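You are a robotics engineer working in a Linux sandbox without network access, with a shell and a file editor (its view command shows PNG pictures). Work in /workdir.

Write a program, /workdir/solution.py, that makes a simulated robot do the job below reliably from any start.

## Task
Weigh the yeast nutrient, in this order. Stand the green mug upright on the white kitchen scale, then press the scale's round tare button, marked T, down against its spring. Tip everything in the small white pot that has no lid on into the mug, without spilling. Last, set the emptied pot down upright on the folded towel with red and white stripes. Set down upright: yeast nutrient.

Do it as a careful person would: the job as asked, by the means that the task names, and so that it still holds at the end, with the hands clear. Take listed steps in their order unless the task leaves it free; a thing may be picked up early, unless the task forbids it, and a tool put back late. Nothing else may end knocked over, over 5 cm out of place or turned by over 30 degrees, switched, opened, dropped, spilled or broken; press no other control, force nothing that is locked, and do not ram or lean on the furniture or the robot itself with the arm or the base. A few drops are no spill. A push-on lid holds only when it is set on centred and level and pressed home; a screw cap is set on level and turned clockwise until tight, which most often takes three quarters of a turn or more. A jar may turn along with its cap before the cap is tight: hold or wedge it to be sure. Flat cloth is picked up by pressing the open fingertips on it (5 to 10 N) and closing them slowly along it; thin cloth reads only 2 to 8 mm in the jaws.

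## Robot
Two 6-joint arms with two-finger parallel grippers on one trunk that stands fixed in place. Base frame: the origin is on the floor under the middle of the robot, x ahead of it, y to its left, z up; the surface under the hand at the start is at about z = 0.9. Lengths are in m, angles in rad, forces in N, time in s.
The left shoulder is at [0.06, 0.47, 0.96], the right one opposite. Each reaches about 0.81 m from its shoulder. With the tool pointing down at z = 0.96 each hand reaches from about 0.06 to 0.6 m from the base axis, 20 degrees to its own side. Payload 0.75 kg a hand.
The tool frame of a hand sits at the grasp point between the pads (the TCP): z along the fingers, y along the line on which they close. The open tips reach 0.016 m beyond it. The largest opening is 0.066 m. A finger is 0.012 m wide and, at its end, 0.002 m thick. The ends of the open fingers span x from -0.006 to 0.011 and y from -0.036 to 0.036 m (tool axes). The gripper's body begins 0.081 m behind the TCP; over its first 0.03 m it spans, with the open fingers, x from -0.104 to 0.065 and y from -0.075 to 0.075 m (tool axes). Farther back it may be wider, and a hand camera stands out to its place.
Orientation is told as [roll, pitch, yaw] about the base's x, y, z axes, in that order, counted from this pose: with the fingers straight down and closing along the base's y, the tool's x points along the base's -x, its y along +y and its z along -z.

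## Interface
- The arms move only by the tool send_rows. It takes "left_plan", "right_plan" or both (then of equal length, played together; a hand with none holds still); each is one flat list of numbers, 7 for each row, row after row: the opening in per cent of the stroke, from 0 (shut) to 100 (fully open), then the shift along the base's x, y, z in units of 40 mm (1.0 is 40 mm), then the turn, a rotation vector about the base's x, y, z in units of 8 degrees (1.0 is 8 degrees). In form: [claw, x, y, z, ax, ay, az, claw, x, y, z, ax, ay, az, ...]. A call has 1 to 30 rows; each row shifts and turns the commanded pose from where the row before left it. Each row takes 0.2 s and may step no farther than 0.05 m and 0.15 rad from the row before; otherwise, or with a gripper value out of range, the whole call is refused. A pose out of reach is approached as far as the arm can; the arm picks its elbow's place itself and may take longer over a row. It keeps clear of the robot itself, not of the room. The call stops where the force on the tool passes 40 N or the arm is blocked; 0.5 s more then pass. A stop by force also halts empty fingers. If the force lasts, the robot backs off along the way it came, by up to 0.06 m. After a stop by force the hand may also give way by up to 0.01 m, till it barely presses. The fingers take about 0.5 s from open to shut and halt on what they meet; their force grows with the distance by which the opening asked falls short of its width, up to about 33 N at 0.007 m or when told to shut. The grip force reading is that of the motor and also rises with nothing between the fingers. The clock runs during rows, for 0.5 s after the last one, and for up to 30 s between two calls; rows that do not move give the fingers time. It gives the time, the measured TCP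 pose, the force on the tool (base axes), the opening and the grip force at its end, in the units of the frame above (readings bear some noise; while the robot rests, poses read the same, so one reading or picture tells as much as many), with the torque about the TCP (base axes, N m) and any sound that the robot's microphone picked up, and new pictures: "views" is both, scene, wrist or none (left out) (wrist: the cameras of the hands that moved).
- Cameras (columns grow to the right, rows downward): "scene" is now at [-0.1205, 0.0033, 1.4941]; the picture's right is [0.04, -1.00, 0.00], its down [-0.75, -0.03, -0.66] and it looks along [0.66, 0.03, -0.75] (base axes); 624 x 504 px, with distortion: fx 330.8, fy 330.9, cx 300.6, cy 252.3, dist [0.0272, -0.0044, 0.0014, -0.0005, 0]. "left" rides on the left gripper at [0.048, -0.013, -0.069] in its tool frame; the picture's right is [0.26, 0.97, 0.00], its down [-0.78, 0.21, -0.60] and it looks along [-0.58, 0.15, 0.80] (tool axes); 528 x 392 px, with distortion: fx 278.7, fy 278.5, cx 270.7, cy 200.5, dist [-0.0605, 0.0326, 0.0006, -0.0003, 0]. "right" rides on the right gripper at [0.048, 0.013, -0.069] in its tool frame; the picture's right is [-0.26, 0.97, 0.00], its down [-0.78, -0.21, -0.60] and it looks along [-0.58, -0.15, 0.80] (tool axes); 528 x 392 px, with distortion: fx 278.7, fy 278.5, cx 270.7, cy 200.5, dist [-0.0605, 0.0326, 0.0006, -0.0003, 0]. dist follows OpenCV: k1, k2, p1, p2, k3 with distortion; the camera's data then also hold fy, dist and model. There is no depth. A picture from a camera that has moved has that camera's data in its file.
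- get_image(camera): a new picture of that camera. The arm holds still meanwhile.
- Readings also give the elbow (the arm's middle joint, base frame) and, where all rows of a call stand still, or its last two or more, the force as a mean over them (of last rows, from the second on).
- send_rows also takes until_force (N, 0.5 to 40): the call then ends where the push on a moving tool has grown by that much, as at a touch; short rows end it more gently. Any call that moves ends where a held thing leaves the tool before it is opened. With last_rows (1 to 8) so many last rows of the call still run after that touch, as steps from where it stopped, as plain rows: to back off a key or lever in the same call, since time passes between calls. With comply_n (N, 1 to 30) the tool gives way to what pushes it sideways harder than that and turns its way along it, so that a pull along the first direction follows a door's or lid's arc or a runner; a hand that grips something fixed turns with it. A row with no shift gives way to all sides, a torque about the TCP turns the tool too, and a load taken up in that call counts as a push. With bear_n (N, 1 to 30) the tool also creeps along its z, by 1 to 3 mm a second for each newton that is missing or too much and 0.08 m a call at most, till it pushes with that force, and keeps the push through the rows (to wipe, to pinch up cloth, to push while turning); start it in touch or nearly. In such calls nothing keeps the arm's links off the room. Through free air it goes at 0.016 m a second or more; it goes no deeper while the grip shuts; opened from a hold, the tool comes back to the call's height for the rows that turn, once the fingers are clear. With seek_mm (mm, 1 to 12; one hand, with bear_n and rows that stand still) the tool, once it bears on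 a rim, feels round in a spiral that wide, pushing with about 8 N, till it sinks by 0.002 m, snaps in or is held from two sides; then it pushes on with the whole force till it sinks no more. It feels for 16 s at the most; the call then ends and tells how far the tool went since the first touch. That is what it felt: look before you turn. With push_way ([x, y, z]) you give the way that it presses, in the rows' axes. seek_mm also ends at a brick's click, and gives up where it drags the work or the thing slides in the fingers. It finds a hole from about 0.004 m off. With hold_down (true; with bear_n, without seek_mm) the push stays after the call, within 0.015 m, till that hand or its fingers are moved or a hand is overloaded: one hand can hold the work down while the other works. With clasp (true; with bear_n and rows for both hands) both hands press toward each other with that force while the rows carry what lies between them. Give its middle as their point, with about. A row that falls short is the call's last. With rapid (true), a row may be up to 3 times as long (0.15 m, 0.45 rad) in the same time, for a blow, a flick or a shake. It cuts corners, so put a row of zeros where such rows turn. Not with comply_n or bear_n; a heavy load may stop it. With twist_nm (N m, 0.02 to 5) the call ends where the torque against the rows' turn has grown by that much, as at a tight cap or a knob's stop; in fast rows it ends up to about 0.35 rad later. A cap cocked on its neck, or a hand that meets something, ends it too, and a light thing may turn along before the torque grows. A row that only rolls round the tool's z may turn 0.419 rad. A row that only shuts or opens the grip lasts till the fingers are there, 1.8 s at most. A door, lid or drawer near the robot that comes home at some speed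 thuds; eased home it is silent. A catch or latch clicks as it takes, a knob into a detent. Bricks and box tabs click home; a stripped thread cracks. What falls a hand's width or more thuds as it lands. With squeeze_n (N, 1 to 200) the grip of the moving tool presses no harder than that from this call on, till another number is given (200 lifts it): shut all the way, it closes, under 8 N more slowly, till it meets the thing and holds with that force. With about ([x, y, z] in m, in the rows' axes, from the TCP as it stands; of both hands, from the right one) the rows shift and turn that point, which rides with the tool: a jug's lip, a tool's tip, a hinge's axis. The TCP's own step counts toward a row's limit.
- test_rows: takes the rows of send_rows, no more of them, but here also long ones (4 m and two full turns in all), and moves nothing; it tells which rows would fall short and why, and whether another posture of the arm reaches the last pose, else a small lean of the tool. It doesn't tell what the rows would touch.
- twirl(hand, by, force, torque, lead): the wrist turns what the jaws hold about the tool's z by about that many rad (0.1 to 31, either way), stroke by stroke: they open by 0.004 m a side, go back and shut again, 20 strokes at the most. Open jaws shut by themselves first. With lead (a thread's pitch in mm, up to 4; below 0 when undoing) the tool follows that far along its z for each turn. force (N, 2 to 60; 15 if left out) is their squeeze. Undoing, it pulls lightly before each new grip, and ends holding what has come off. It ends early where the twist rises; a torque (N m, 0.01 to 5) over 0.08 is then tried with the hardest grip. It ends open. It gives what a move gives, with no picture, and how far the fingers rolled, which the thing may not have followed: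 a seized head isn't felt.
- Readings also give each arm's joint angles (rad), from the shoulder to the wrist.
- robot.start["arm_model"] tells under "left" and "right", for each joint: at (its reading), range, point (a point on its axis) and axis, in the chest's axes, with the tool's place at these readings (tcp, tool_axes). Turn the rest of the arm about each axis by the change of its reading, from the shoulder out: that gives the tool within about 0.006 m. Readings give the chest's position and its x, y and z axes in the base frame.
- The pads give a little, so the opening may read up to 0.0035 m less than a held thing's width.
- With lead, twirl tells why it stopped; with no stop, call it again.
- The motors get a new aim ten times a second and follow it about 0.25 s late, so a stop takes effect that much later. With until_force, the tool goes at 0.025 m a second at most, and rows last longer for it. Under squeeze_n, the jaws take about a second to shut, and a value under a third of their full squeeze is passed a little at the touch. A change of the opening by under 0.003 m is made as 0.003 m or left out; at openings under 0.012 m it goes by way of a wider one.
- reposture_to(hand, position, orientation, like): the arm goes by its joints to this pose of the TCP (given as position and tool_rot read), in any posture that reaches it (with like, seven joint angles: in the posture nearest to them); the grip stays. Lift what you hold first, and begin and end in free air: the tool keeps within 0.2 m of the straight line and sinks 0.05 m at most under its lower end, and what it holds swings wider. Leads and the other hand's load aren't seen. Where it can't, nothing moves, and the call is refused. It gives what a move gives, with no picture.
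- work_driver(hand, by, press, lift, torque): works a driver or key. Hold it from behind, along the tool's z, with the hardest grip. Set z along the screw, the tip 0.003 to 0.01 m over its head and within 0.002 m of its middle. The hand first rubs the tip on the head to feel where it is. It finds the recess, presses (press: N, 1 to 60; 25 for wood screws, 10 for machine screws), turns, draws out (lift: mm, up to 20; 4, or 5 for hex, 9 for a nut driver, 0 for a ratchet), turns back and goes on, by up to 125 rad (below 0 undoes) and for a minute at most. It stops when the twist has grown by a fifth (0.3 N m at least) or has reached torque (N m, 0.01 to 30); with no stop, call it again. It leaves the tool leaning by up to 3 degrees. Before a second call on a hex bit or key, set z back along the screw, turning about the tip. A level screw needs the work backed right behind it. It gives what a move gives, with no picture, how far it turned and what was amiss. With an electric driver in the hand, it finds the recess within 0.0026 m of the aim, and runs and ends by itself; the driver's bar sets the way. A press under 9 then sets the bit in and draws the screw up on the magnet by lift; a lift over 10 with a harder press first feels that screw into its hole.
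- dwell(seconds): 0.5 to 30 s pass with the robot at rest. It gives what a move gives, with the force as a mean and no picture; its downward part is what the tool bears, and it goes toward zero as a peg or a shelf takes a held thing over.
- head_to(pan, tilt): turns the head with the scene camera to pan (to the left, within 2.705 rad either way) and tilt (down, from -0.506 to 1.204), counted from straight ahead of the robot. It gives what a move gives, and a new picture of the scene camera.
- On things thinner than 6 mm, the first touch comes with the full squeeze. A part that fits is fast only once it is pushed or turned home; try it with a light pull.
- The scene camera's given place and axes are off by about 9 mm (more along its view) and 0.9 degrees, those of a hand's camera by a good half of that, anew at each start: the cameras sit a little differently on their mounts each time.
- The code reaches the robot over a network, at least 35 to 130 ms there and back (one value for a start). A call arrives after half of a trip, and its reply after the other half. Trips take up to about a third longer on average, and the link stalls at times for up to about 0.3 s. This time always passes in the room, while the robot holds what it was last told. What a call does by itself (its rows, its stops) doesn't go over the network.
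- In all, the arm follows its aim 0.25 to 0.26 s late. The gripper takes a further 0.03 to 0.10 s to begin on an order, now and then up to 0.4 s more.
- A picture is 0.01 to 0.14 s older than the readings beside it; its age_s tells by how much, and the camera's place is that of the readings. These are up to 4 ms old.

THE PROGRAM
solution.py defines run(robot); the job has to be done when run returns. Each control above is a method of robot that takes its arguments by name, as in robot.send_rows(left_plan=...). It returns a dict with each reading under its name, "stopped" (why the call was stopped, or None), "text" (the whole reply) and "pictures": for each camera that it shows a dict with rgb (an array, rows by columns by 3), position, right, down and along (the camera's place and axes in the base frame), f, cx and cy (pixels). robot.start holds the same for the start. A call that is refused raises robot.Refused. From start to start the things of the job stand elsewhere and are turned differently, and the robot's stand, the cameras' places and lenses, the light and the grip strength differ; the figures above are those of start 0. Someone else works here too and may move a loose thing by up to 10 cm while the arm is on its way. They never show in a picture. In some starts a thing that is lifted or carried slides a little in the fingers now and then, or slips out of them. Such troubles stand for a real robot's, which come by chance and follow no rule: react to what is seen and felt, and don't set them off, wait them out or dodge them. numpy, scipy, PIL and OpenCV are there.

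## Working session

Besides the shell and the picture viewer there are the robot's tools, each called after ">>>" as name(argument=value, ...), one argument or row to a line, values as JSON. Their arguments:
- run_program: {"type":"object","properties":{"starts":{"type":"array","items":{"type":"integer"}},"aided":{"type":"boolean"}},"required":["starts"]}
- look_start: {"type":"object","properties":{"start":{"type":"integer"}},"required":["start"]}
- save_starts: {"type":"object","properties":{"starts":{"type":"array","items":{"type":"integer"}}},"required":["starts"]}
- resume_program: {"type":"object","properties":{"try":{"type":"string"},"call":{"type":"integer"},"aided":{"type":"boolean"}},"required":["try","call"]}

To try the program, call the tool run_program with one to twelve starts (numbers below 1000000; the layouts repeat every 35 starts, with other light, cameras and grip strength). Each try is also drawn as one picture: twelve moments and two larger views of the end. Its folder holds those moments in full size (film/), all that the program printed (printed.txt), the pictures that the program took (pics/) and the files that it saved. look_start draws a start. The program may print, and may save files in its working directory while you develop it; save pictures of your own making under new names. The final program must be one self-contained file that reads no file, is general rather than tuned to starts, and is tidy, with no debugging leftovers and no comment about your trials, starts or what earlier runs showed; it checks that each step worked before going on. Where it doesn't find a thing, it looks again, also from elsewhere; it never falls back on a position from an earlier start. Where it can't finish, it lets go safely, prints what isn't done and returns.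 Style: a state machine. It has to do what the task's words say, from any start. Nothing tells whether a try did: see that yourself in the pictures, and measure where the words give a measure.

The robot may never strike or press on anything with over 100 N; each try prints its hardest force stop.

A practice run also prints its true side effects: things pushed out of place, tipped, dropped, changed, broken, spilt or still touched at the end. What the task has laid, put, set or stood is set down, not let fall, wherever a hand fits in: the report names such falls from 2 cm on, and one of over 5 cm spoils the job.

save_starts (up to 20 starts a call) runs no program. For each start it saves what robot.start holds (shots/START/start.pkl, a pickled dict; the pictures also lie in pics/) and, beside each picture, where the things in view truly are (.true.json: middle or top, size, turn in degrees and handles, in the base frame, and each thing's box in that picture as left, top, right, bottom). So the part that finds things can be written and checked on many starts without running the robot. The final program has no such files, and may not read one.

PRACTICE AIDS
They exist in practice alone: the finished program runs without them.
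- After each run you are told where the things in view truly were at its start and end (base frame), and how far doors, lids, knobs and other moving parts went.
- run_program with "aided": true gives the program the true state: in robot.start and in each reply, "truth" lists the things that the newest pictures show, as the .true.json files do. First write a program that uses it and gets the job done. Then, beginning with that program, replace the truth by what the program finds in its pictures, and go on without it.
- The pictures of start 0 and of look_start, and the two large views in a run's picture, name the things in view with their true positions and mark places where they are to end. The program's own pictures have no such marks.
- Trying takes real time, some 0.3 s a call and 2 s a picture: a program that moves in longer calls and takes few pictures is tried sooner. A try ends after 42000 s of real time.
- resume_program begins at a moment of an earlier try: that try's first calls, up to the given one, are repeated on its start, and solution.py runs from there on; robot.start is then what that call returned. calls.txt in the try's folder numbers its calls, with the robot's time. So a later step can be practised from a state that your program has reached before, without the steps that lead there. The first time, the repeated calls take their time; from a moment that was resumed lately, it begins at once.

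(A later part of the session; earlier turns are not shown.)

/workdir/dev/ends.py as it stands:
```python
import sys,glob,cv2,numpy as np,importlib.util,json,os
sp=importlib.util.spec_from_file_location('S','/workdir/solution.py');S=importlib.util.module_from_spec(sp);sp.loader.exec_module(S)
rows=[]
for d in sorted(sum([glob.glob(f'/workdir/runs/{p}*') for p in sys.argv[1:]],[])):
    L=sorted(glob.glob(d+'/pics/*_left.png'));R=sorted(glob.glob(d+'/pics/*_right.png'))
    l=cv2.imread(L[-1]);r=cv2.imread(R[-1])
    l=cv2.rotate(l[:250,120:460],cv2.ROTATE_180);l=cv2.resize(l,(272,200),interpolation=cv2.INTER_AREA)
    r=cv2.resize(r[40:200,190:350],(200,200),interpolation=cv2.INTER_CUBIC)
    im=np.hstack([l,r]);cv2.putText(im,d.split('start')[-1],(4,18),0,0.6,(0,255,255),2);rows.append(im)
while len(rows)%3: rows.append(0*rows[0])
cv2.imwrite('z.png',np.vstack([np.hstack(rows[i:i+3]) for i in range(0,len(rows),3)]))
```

View /workdir/dev/z.png

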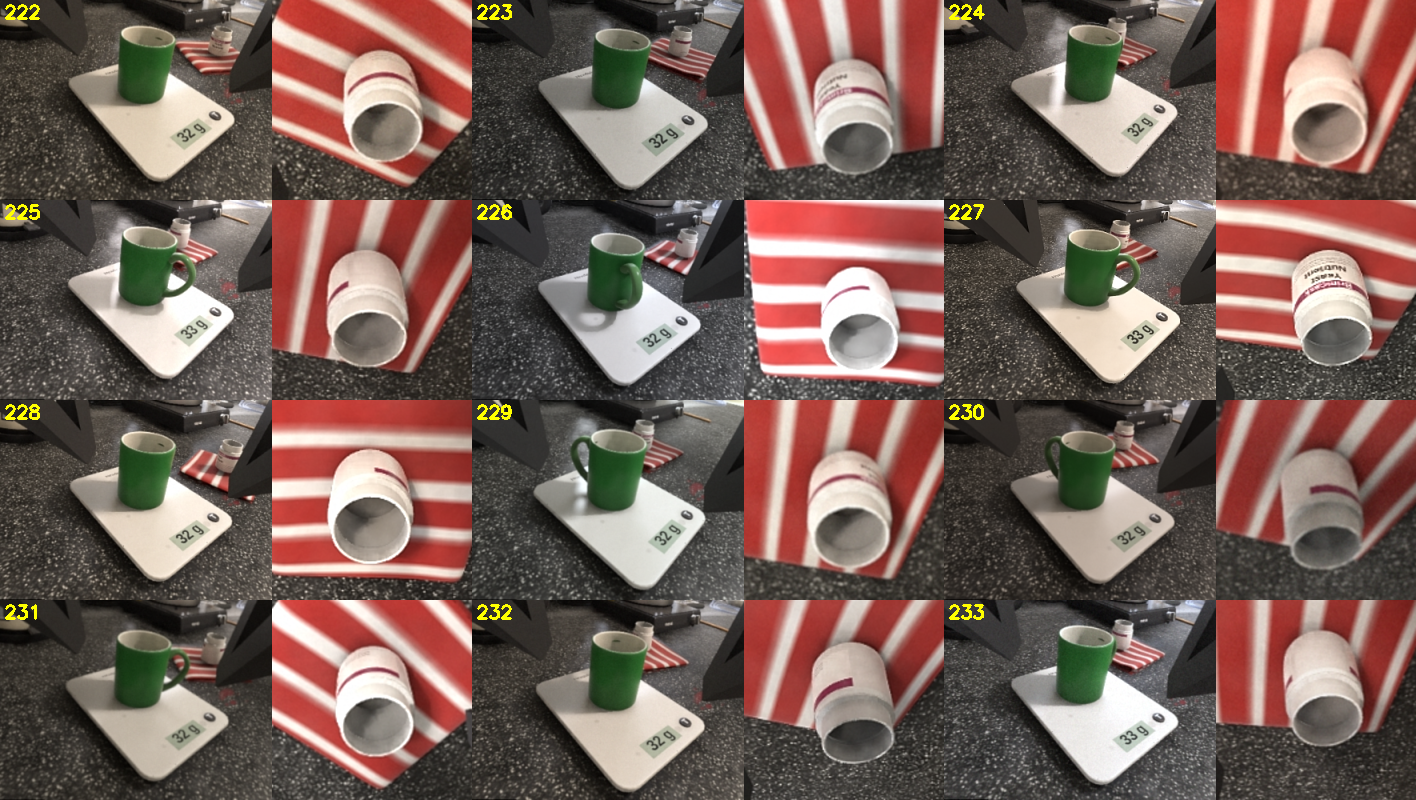

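>>> run_program(
  starts=[234,235,236,237,238,239,240,241,242,243,244],
  aided=false,
)

```text
start 234: the program ran to its end; ended at 298 s after 129 calls; force stops 0; side effects: none; picture: runs/025_start234/film.png
truly, at the start (base frame, m): mug middle [0.522, 0.22, 0.947], turned 74.0 degrees; kitchen scale pan top [0.448, 0.0, 0.918], turned -90.0 degrees; kitchen scale tare button middle [0.344, -0.055, 0.919], slid to -0.0 (shut 0.0, open 0.002); yeast nutrient pot middle [0.277, -0.112, 0.93], turned 178.0 degrees; folded tea towel middle [0.54, -0.21, 0.908], turned -90.0 degrees; tea towel middle [0.45, 0.432, 0.903], its own corners [[0.275, 0.534, 0.901], [0.278, 0.529, 0.903], [0.284, 0.531, 0.904], [0.289, 0.531, 0.906]], 26% lying open; induction plate heat dial middle [0.619, -0.55, 0.937], turned to 210.0 degrees (shut 210.0, open 0.0)
truly, at the end (base frame, m): mug middle [0.466, 0.013, 0.965], turned 47.0 degrees; kitchen scale pan top [0.448, 0.0, 0.918], turned -90.0 degrees; kitchen scale tare button middle [0.344, -0.055, 0.919], slid to -0.0 (shut 0.0, open 0.002); yeast nutrient pot middle [0.547, -0.203, 0.947], turned 148.0 degrees; folded tea towel middle [0.54, -0.21, 0.908], turned -90.0 degrees; tea towel middle [0.45, 0.432, 0.903], its own corners [[0.275, 0.534, 0.901], [0.278, 0.529, 0.903], [0.284, 0.531, 0.904], [0.289, 0.531, 0.906]], 26% lying open; induction plate heat dial middle [0.619, -0.55, 0.937], turned to 210.0 degrees (shut 210.0, open 0.0)
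truly, parts that move: kitchen scale tare button slides from 0 (shut) to 2 (open) mm: -0 at the start, -0 to 2 on the way, -0 at the end; induction plate heat dial turns from 210 (shut) to 0 (open) degrees: 210 at the start, 210 to 210 on the way, 210 at the end; kettle switch turns from 0 (shut) to 14 (open) degrees: 0 at the start, 0 to 0 on the way, 0 at the end; kettle lid turns from 0 (shut) to 82 (open) degrees: -0 at the start, -0 to -0 on the way, -0 at the end; narrow top drawer slides from 0 (shut) to 420 (open) mm: 0 at the start, 0 to 0 on the way, 0 at the end; narrow middle drawer slides from 0 (shut) to 420 (open) mm: 0 at the start, 0 to 0 on the way, 0 at the end
Done.

start 235: the program ran to its end; ended at 293 s after 127 calls; force stops 0; side effects: none; picture: runs/025_start235/film.png
truly, at the start (base frame, m): mug middle [0.369, 0.183, 0.947], turned 107.0 degrees; kitchen scale pan top [0.448, 0.0, 0.918], turned -90.0 degrees; kitchen scale tare button middle [0.344, -0.055, 0.919], slid to -0.0 (shut 0.0, open 0.002); yeast nutrient pot middle [0.319, -0.244, 0.93], turned 74.0 degrees; folded tea towel middle [0.509, -0.241, 0.908], turned -171.0 degrees; tea towel middle [0.45, 0.432, 0.903], its own corners [[0.275, 0.534, 0.901], [0.278, 0.529, 0.903], [0.284, 0.531, 0.904], [0.289, 0.531, 0.906]], 26% lying open; induction plate heat dial middle [0.619, -0.55, 0.937], turned to 210.0 degrees (shut 210.0, open 0.0)
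truly, at the end (base frame, m): mug middle [0.446, 0.018, 0.965], turned 88.0 degrees; kitchen scale pan top [0.448, 0.0, 0.918], turned -90.0 degrees; kitchen scale tare button middle [0.344, -0.055, 0.919], slid to -0.0 (shut 0.0, open 0.002); yeast nutrient pot middle [0.497, -0.25, 0.947], turned 75.0 degrees; folded tea towel middle [0.509, -0.241, 0.908], turned -171.0 degrees; tea towel middle [0.45, 0.432, 0.903], its own corners [[0.275, 0.534, 0.901], [0.278, 0.529, 0.903], [0.284, 0.531, 0.904], [0.289, 0.531, 0.906]], 26% lying open; induction plate heat dial middle [0.619, -0.55, 0.937], turned to 210.0 degrees (shut 210.0, open 0.0)
truly, parts that move: kitchen scale tare button slides from 0 (shut) to 2 (open) mm: -0 at the start, -0 to 2 on the way, -0 at the end; induction plate heat dial turns from 210 (shut) to 0 (open) degrees: 210 at the start, 210 to 210 on the way, 210 at the end; kettle switch turns from 0 (shut) to 14 (open) degrees: 0 at the start, 0 to 0 on the way, 0 at the end; kettle lid turns from 0 (shut) to 82 (open) degrees: -0 at the start, -0 to -0 on the way, -0 at the end; narrow top drawer slides from 0 (shut) to 420 (open) mm: 0 at the start, 0 to 0 on the way, 0 at the end; narrow middle drawer slides from 0 (shut) to 420 (open) mm: 0 at the start, 0 to 0 on the way, 0 at the end
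Done.

start 236: the program ran to its end; ended at 323 s after 142 calls; force stops 0; side effects: none; picture: runs/025_start236/film.png
truly, at the start (base frame, m): mug middle [0.528, 0.267, 0.947], turned 3.0 degrees; kitchen scale pan top [0.498, 0.05, 0.918], turned -90.0 degrees; kitchen scale tare button middle [0.394, -0.005, 0.919], slid to -0.0 (shut 0.0, open 0.002); yeast nutrient pot middle [0.416, -0.239, 0.93], turned -21.0 degrees; folded tea towel middle [0.6, -0.155, 0.908], turned -77.0 degrees; tea towel middle [0.5, 0.482, 0.903], its own corners [[0.325, 0.584, 0.901], [0.328, 0.579, 0.903], [0.334, 0.581, 0.904], [0.339, 0.581, 0.906]], 26% lying open; induction plate heat dial middle [0.669, -0.5, 0.937], turned to 210.0 degrees (shut 210.0, open 0.0)
truly, at the end (base frame, m): mug middle [0.517, 0.038, 0.965], turned -32.0 degrees; kitchen scale pan top [0.498, 0.05, 0.918], turned -90.0 degrees; kitchen scale tare button middle [0.394, -0.005, 0.919], slid to -0.0 (shut 0.0, open 0.002); yeast nutrient pot middle [0.598, -0.145, 0.947], turned -24.0 degrees; folded tea towel middle [0.6, -0.155, 0.908], turned -77.0 degrees; tea towel middle [0.5, 0.482, 0.903], its own corners [[0.325, 0.584, 0.901], [0.328, 0.579, 0.903], [0.334, 0.581, 0.904], [0.339, 0.581, 0.906]], 26% lying open; induction plate heat dial middle [0.669, -0.5, 0.937], turned to 210.0 degrees (shut 210.0, open 0.0)
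truly, parts that move: kitchen scale tare button slides from 0 (shut) to 2 (open) mm: -0 at the start, -0 to 2 on the way, -0 at the end; induction plate heat dial turns from 210 (shut) to 0 (open) degrees: 210 at the start, 210 to 210 on the way, 210 at the end; kettle switch turns from 0 (shut) to 14 (open) degrees: 0 at the start, 0 to 0 on the way, 0 at the end; narrow top drawer slides from 0 (shut) to 420 (open) mm: 0 at the start, 0 to 0 on the way, 0 at the end; kettle lid turns from 0 (shut) to 82 (open) degrees: -0 at the start, -0 to -0 on the way, -0 at the end; narrow middle drawer slides from 0 (shut) to 420 (open) mm: 0 at the start, 0 to 0 on the way, 0 at the end
take_mug: the green mug has gone from its place
Done.

start 237: the program ran to its end; ended at 302 s after 129 calls; force stops 0; side effects: none; picture: runs/025_start237/film.png
truly, at the start (base frame, m): mug middle [0.543, 0.221, 0.947], turned -131.0 degrees; kitchen scale pan top [0.498, 0.05, 0.918], turned -90.0 degrees; kitchen scale tare button middle [0.394, -0.005, 0.919], slid to -0.0 (shut 0.0, open 0.002); yeast nutrient pot middle [0.402, -0.215, 0.93], turned 158.0 degrees; folded tea towel middle [0.55, -0.215, 0.908], turned -167.0 degrees; tea towel middle [0.5, 0.482, 0.903], its own corners [[0.325, 0.584, 0.901], [0.328, 0.579, 0.903], [0.334, 0.581, 0.904], [0.339, 0.581, 0.906]], 26% lying open; induction plate heat dial middle [0.669, -0.5, 0.937], turned to 210.0 degrees (shut 210.0, open 0.0)
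truly, at the end (base frame, m): mug middle [0.492, 0.031, 0.965], turned -120.0 degrees; kitchen scale pan top [0.498, 0.05, 0.918], turned -90.0 degrees; kitchen scale tare button middle [0.394, -0.005, 0.919], slid to -0.0 (shut 0.0, open 0.002); yeast nutrient pot middle [0.552, -0.224, 0.947], turned 147.0 degrees; folded tea towel middle [0.55, -0.215, 0.908], turned -167.0 degrees; tea towel middle [0.5, 0.482, 0.903], its own corners [[0.325, 0.584, 0.901], [0.328, 0.579, 0.903], [0.334, 0.581, 0.904], [0.339, 0.581, 0.906]], 26% lying open; induction plate heat dial middle [0.669, -0.5, 0.937], turned to 210.0 degrees (shut 210.0, open 0.0)
truly, parts that move: kitchen scale tare button slides from 0 (shut) to 2 (open) mm: -0 at the start, -0 to 2 on the way, -0 at the end; induction plate heat dial turns from 210 (shut) to 0 (open) degrees: 210 at the start, 210 to 210 on the way, 210 at the end; kettle switch turns from 0 (shut) to 14 (open) degrees: 0 at the start, 0 to 0 on the way, 0 at the end; narrow top drawer slides from 0 (shut) to 420 (open) mm: 0 at the start, 0 to 0 on the way, 0 at the end; kettle lid turns from 0 (shut) to 82 (open) degrees: -0 at the start, -0 to -0 on the way, -0 at the end; narrow middle drawer slides from 0 (shut) to 420 (open) mm: 0 at the start, 0 to 0 on the way, 0 at the end
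Done.

start 238: the program ran to its end; ended at 322 s after 144 calls; force stops 0; side effects: none; picture: runs/025_start238/film.png
truly, at the start (base frame, m): mug middle [0.459, 0.209, 0.947], turned -60.0 degrees; kitchen scale pan top [0.448, 0.0, 0.918], turned -90.0 degrees; kitchen scale tare button middle [0.344, -0.055, 0.919], slid to -0.0 (shut 0.0, open 0.002); yeast nutrient pot middle [0.35, -0.133, 0.93], turned 132.0 degrees; folded tea towel middle [0.509, -0.295, 0.908], turned 89.0 degrees; tea towel middle [0.45, 0.432, 0.903], its own corners [[0.275, 0.534, 0.901], [0.278, 0.529, 0.903], [0.284, 0.531, 0.904], [0.289, 0.531, 0.906]], 26% lying open; induction plate heat dial middle [0.619, -0.55, 0.937], turned to 210.0 degrees (shut 210.0, open 0.0)
truly, at the end (base frame, m): mug middle [0.445, -0.015, 0.965], turned -87.0 degrees; kitchen scale tare button middle [0.344, -0.055, 0.919], slid to -0.0 (shut 0.0, open 0.002); yeast nutrient pot middle [0.512, -0.293, 0.947], turned 105.0 degrees; folded tea towel middle [0.509, -0.295, 0.908], turned 89.0 degrees; tea towel middle [0.45, 0.432, 0.903], its own corners [[0.275, 0.534, 0.901], [0.278, 0.529, 0.903], [0.284, 0.531, 0.904], [0.289, 0.531, 0.906]], 26% lying open; induction plate heat dial middle [0.619, -0.55, 0.937], turned to 210.0 degrees (shut 210.0, open 0.0)
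truly, parts that move: kitchen scale tare button slides from 0 (shut) to 2 (open) mm: -0 at the start, -0 to 2 on the way, -0 at the end; induction plate heat dial turns from 210 (shut) to 0 (open) degrees: 210 at the start, 210 to 210 on the way, 210 at the end; kettle switch turns from 0 (shut) to 14 (open) degrees: 0 at the start, 0 to 0 on the way, 0 at the end; kettle lid turns from 0 (shut) to 82 (open) degrees: -0 at the start, -0 to -0 on the way, -0 at the end; narrow top drawer slides from 0 (shut) to 420 (open) mm: 0 at the start, 0 to 0 on the way, 0 at the end; narrow middle drawer slides from 0 (shut) to 420 (open) mm: 0 at the start, 0 to 0 on the way, 0 at the end
take_mug: the green mug has gone from its place
Done.

start 239: the program ran to its end; ended at 294 s after 131 calls; force stops 0; side effects: none; picture: runs/025_start239/film.png
truly, at the start (base frame, m): mug middle [0.4, 0.331, 0.947], turned 178.0 degrees; kitchen scale pan top [0.448, 0.1, 0.918], turned -90.0 degrees; kitchen scale tare button middle [0.344, 0.045, 0.919], slid to -0.0 (shut 0.0, open 0.002); yeast nutrient pot middle [0.319, -0.168, 0.93], turned 16.0 degrees; folded tea towel middle [0.495, -0.134, 0.908], turned -166.0 degrees; tea towel middle [0.45, 0.532, 0.903], its own corners [[0.275, 0.634, 0.901], [0.278, 0.629, 0.903], [0.284, 0.631, 0.904], [0.289, 0.631, 0.906]], 26% lying open; induction plate heat dial middle [0.619, -0.45, 0.937], turned to 210.0 degrees (shut 210.0, open 0.0); measuring jug middle [0.7, 0.415, 0.972], turned -90.0 degrees
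truly, at the end (base frame, m): mug middle [0.434, 0.109, 0.965], turned 151.0 degrees; kitchen scale pan top [0.448, 0.1, 0.918], turned -90.0 degrees; kitchen scale tare button middle [0.344, 0.045, 0.919], slid to -0.0 (shut 0.0, open 0.002); yeast nutrient pot middle [0.492, -0.141, 0.947], turned 4.0 degrees; folded tea towel middle [0.495, -0.134, 0.908], turned -166.0 degrees; tea towel middle [0.45, 0.532, 0.903], its own corners [[0.275, 0.634, 0.901], [0.278, 0.629, 0.903], [0.284, 0.631, 0.904], [0.289, 0.631, 0.906]], 26% lying open; induction plate heat dial middle [0.619, -0.45, 0.937], turned to 210.0 degrees (shut 210.0, open 0.0); measuring jug middle [0.7, 0.415, 0.972], turned -90.0 degrees
truly, parts that move: kitchen scale tare button slides from 0 (shut) to 2 (open) mm: -0 at the start, -0 to 2 on the way, -0 at the end; induction plate heat dial turns from 210 (shut) to 0 (open) degrees: 210 at the start, 210 to 210 on the way, 210 at the end; kettle switch turns from 0 (shut) to 14 (open) degrees: 0 at the start, 0 to 0 on the way, 0 at the end; kettle lid turns from 0 (shut) to 82 (open) degrees: -0 at the start, -0 to -0 on the way, -0 at the end; narrow top drawer slides from 0 (shut) to 420 (open) mm: 0 at the start, 0 to 0 on the way, 0 at the end; narrow middle drawer slides from 0 (shut) to 420 (open) mm: 0 at the start, 0 to 0 on the way, 0 at the end
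Done.

start 240: the program ran to its end; ended at 293 s after 129 calls; force stops 0; side effects: none; picture: runs/025_start240/film.png
truly, at the start (base frame, m): mug middle [0.527, 0.216, 0.947], turned -58.0 degrees; kitchen scale pan top [0.498, 0.0, 0.918], turned -90.0 degrees; kitchen scale tare button middle [0.394, -0.055, 0.919], slid to -0.0 (shut 0.0, open 0.002); yeast nutrient pot middle [0.352, -0.262, 0.93], turned -152.0 degrees; folded tea towel middle [0.535, -0.287, 0.908], turned -100.0 degrees; tea towel middle [0.5, 0.432, 0.903], its own corners [[0.325, 0.534, 0.901], [0.328, 0.529, 0.903], [0.334, 0.531, 0.904], [0.339, 0.531, 0.906]], 26% lying open; induction plate heat dial middle [0.669, -0.55, 0.937], turned to 210.0 degrees (shut 210.0, open 0.0)
truly, at the end (base frame, m): mug middle [0.498, -0.021, 0.965], turned -82.0 degrees; kitchen scale pan top [0.498, 0.0, 0.918], turned -90.0 degrees; kitchen scale tare button middle [0.394, -0.055, 0.919], slid to -0.0 (shut 0.0, open 0.002); yeast nutrient pot middle [0.544, -0.276, 0.947], turned -151.0 degrees; folded tea towel middle [0.535, -0.287, 0.908], turned -100.0 degrees; tea towel middle [0.5, 0.432, 0.903], its own corners [[0.325, 0.534, 0.901], [0.328, 0.529, 0.903], [0.334, 0.531, 0.904], [0.339, 0.531, 0.906]], 26% lying open; induction plate heat dial middle [0.669, -0.55, 0.937], turned to 210.0 degrees (shut 210.0, open 0.0)
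truly, parts that move: kitchen scale tare button slides from 0 (shut) to 2 (open) mm: -0 at the start, -0 to 2 on the way, -0 at the end; induction plate heat dial turns from 210 (shut) to 0 (open) degrees: 210 at the start, 210 to 210 on the way, 210 at the end; kettle switch turns from 0 (shut) to 14 (open) degrees: 0 at the start, 0 to 0 on the way, 0 at the end; narrow top drawer slides from 0 (shut) to 420 (open) mm: 0 at the start, 0 to 0 on the way, 0 at the end; kettle lid turns from 0 (shut) to 82 (open) degrees: -0 at the start, -0 to -0 on the way, -0 at the end; narrow middle drawer slides from 0 (shut) to 420 (open) mm: 0 at the start, 0 to 0 on the way, 0 at the end
Done.

start 241: the program ran to its end; ended at 297 s after 127 calls; force stops 0; side effects: none; picture: runs/025_start241/film.png
truly, at the start (base frame, m): mug middle [0.515, 0.223, 0.947], turned -169.0 degrees; kitchen scale pan top [0.548, 0.0, 0.918], turned -90.0 degrees; kitchen scale tare button middle [0.444, -0.055, 0.919], slid to -0.0 (shut 0.0, open 0.002); yeast nutrient pot middle [0.437, -0.314, 0.93], turned -23.0 degrees; folded tea towel middle [0.605, -0.242, 0.908], turned -180.0 degrees; tea towel middle [0.55, 0.432, 0.903], its own corners [[0.375, 0.534, 0.901], [0.378, 0.529, 0.903], [0.384, 0.531, 0.904], [0.389, 0.531, 0.906]], 26% lying open
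truly, at the end (base frame, m): mug middle [0.556, -0.008, 0.965], turned -137.0 degrees; kitchen scale pan top [0.548, 0.0, 0.918], turned -90.0 degrees; kitchen scale tare button middle [0.444, -0.055, 0.919], slid to -0.0 (shut 0.0, open 0.002); yeast nutrient pot middle [0.603, -0.243, 0.947], turned -21.0 degrees; folded tea towel middle [0.605, -0.242, 0.908], turned -180.0 degrees; tea towel middle [0.55, 0.432, 0.903], its own corners [[0.375, 0.534, 0.901], [0.378, 0.529, 0.903], [0.384, 0.531, 0.904], [0.389, 0.531, 0.906]], 26% lying open
truly, parts that move: kitchen scale tare button slides from 0 (shut) to 2 (open) mm: -0 at the start, -0 to 2 on the way, -0 at the end; narrow top drawer slides from 0 (shut) to 420 (open) mm: 0 at the start, 0 to 0 on the way, 0 at the end; induction plate heat dial turns from 210 (shut) to 0 (open) degrees: 210 at the start, 210 to 210 on the way, 210 at the end; kettle switch turns from 0 (shut) to 14 (open) degrees: 0 at the start, 0 to 0 on the way, 0 at the end; kettle lid turns from 0 (shut) to 82 (open) degrees: -0 at the start, -0 to -0 on the way, -0 at the end; narrow middle drawer slides from 0 (shut) to 420 (open) mm: 0 at the start, 0 to 0 on the way, 0 at the end
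Done.

start 242: the program ran to its end; ended at 293 s after 130 calls; force stops 0; side effects: none; picture: runs/025_start242/film.png
truly, at the start (base frame, m): mug middle [0.503, 0.155, 0.947], turned -5.0 degrees; kitchen scale pan top [0.448, 0.0, 0.918], turned -90.0 degrees; kitchen scale tare button middle [0.344, -0.055, 0.919], slid to -0.0 (shut 0.0, open 0.002); yeast nutrient pot middle [0.327, -0.199, 0.93], turned -149.0 degrees; folded tea towel middle [0.514, -0.201, 0.908], turned -1.0 degrees; tea towel middle [0.45, 0.432, 0.903], its own corners [[0.275, 0.534, 0.901], [0.278, 0.529, 0.903], [0.284, 0.531, 0.904], [0.289, 0.531, 0.906]], 26% lying open; induction plate heat dial middle [0.619, -0.55, 0.937], turned to 210.0 degrees (shut 210.0, open 0.0)
truly, at the end (base frame, m): mug middle [0.466, -0.002, 0.965], turned -25.0 degrees; kitchen scale pan top [0.448, 0.0, 0.918], turned -90.0 degrees; kitchen scale tare button middle [0.344, -0.055, 0.919], slid to -0.0 (shut 0.0, open 0.002); yeast nutrient pot middle [0.498, -0.194, 0.947], turned -153.0 degrees; folded tea towel middle [0.514, -0.201, 0.908], turned -1.0 degrees; tea towel middle [0.45, 0.432, 0.903], its own corners [[0.275, 0.534, 0.901], [0.278, 0.529, 0.903], [0.284, 0.531, 0.904], [0.289, 0.531, 0.906]], 26% lying open; induction plate heat dial middle [0.619, -0.55, 0.937], turned to 210.0 degrees (shut 210.0, open 0.0)
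truly, parts that move: kitchen scale tare button slides from 0 (shut) to 2 (open) mm: -0 at the start, -0 to 2 on the way, -0 at the end; induction plate heat dial turns from 210 (shut) to 0 (open) degrees: 210 at the start, 210 to 210 on the way, 210 at the end; kettle switch turns from 0 (shut) to 14 (open) degrees: 0 at the start, 0 to 0 on the way, 0 at the end; kettle lid turns from 0 (shut) to 82 (open) degrees: -0 at the start, -0 to -0 on the way, -0 at the end; narrow top drawer slides from 0 (shut) to 420 (open) mm: 0 at the start, 0 to 0 on the way, 0 at the end; narrow middle drawer slides from 0 (shut) to 420 (open) mm: 0 at the start, 0 to 0 on the way, 0 at the end
Done.

start 243: the program ran to its end; ended at 310 s after 134 calls; force stops 0; side effects: none; picture: runs/025_start243/film.png
truly, at the start (base frame, m): mug middle [0.393, 0.32, 0.947], turned -155.0 degrees; kitchen scale pan top [0.448, 0.1, 0.918], turned -90.0 degrees; kitchen scale tare button middle [0.344, 0.045, 0.919], slid to -0.0 (shut 0.0, open 0.002); yeast nutrient pot middle [0.362, -0.137, 0.93], turned -174.0 degrees; folded tea towel middle [0.529, -0.108, 0.908], turned 68.0 degrees; tea towel middle [0.45, 0.532, 0.903], its own corners [[0.275, 0.634, 0.901], [0.278, 0.629, 0.903], [0.284, 0.631, 0.904], [0.289, 0.631, 0.906]], 26% lying open; induction plate heat dial middle [0.619, -0.45, 0.937], turned to 210.0 degrees (shut 210.0, open 0.0); measuring jug middle [0.7, 0.415, 0.972], turned -90.0 degrees
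truly, at the end (base frame, m): mug middle [0.428, 0.097, 0.965], turned -173.0 degrees; kitchen scale pan top [0.448, 0.1, 0.918], turned -90.0 degrees; kitchen scale tare button middle [0.344, 0.045, 0.919], slid to -0.0 (shut 0.0, open 0.002); yeast nutrient pot middle [0.528, -0.123, 0.947], turned 175.0 degrees; folded tea towel middle [0.529, -0.108, 0.908], turned 68.0 degrees; tea towel middle [0.45, 0.532, 0.903], its own corners [[0.275, 0.634, 0.901], [0.278, 0.629, 0.903], [0.284, 0.631, 0.904], [0.289, 0.631, 0.906]], 26% lying open; induction plate heat dial middle [0.619, -0.45, 0.937], turned to 210.0 degrees (shut 210.0, open 0.0); measuring jug middle [0.7, 0.415, 0.972], turned -90.0 degrees
truly, parts that move: kitchen scale tare button slides from 0 (shut) to 2 (open) mm: -0 at the start, -0 to 2 on the way, -0 at the end; induction plate heat dial turns from 210 (shut) to 0 (open) degrees: 210 at the start, 210 to 210 on the way, 210 at the end; kettle switch turns from 0 (shut) to 14 (open) degrees: 0 at the start, 0 to 0 on the way, 0 at the end; kettle lid turns from 0 (shut) to 82 (open) degrees: -0 at the start, -0 to -0 on the way, -0 at the end; narrow top drawer slides from 0 (shut) to 420 (open) mm: 0 at the start, 0 to 0 on the way, 0 at the end; narrow middle drawer slides from 0 (shut) to 420 (open) mm: 0 at the start, 0 to 0 on the way, 0 at the end
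Done.

start 244: the program ran to its end; ended at 298 s after 129 calls; force stops 0; side effects: none; picture: runs/025_start244/film.png
truly, at the start (base frame, m): mug middle [0.508, 0.278, 0.947], turned -145.0 degrees; kitchen scale pan top [0.498, 0.05, 0.918], turned -90.0 degrees; kitchen scale tare button middle [0.394, -0.005, 0.919], slid to -0.0 (shut 0.0, open 0.002); yeast nutrient pot middle [0.309, -0.19, 0.93], turned 68.0 degrees; folded tea towel middle [0.59, -0.16, 0.908], turned -90.0 degrees; tea towel middle [0.5, 0.482, 0.903], its own corners [[0.325, 0.584, 0.901], [0.328, 0.579, 0.903], [0.334, 0.581, 0.904], [0.339, 0.581, 0.906]], 26% lying open; induction plate heat dial middle [0.669, -0.5, 0.937], turned to 210.0 degrees (shut 210.0, open 0.0)
truly, at the end (base frame, m): mug middle [0.482, 0.046, 0.965], turned -162.0 degrees; kitchen scale pan top [0.498, 0.05, 0.918], turned -90.0 degrees; kitchen scale tare button middle [0.394, -0.005, 0.919], slid to -0.0 (shut 0.0, open 0.002); yeast nutrient pot middle [0.593, -0.149, 0.947], turned 56.0 degrees; folded tea towel middle [0.59, -0.16, 0.908], turned -90.0 degrees; tea towel middle [0.5, 0.482, 0.903], its own corners [[0.325, 0.584, 0.901], [0.328, 0.579, 0.903], [0.334, 0.581, 0.904], [0.339, 0.581, 0.906]], 26% lying open; induction plate heat dial middle [0.669, -0.5, 0.937], turned to 210.0 degrees (shut 210.0, open 0.0)
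truly, parts that move: kitchen scale tare button slides from 0 (shut) to 2 (open) mm: -0 at the start, -0 to 2 on the way, -0 at the end; induction plate heat dial turns from 210 (shut) to 0 (open) degrees: 210 at the start, 210 to 210 on the way, 210 at the end; kettle switch turns from 0 (shut) to 14 (open) degrees: 0 at the start, 0 to 0 on the way, 0 at the end; narrow top drawer slides from 0 (shut) to 420 (open) mm: 0 at the start, 0 to 0 on the way, 0 at the end; kettle lid turns from 0 (shut) to 82 (open) degrees: -0 at the start, -0 to -0 on the way, -0 at the end; narrow middle drawer slides from 0 (shut) to 420 (open) mm: 0 at the start, 0 to 0 on the way, 0 at the end
Done.
```

```bash
cd /workdir/dev; python3 ends.py 025; md5sum ../solution.py ../runs/02[345]_start*/solution.py | awk '{print $1}' | sort | uniq -c; cmp final.py ../solution.py && echo clean-build; grep -h -v '^Done' ../runs/02[345]_start*/printed.txt | sort | uniq -c
```

```text
     36 3dac44afe4153e1b5891516ef931328a
clean-build
      1 pour: the right arm stopped: stopped in row 7 (right hand): the held thing left the tool; the commanded pose is now the measured one
      5 take_mug: the green mug has gone from its place
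      1 take_mug: the left arm stopped: stopped in row 11 (left hand): the held thing left the tool; the commanded pose is now the measured one
```

View /workdir/dev/z.png

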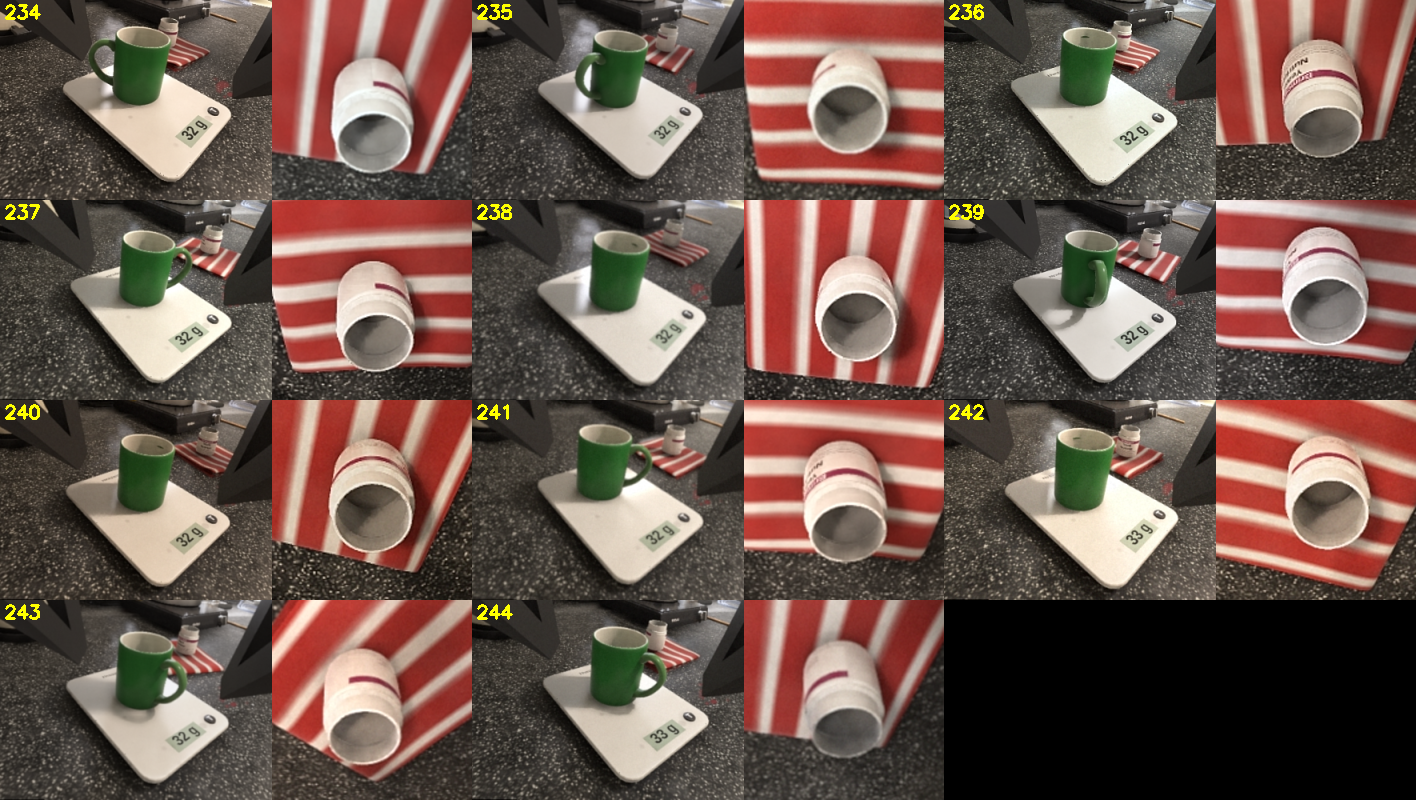

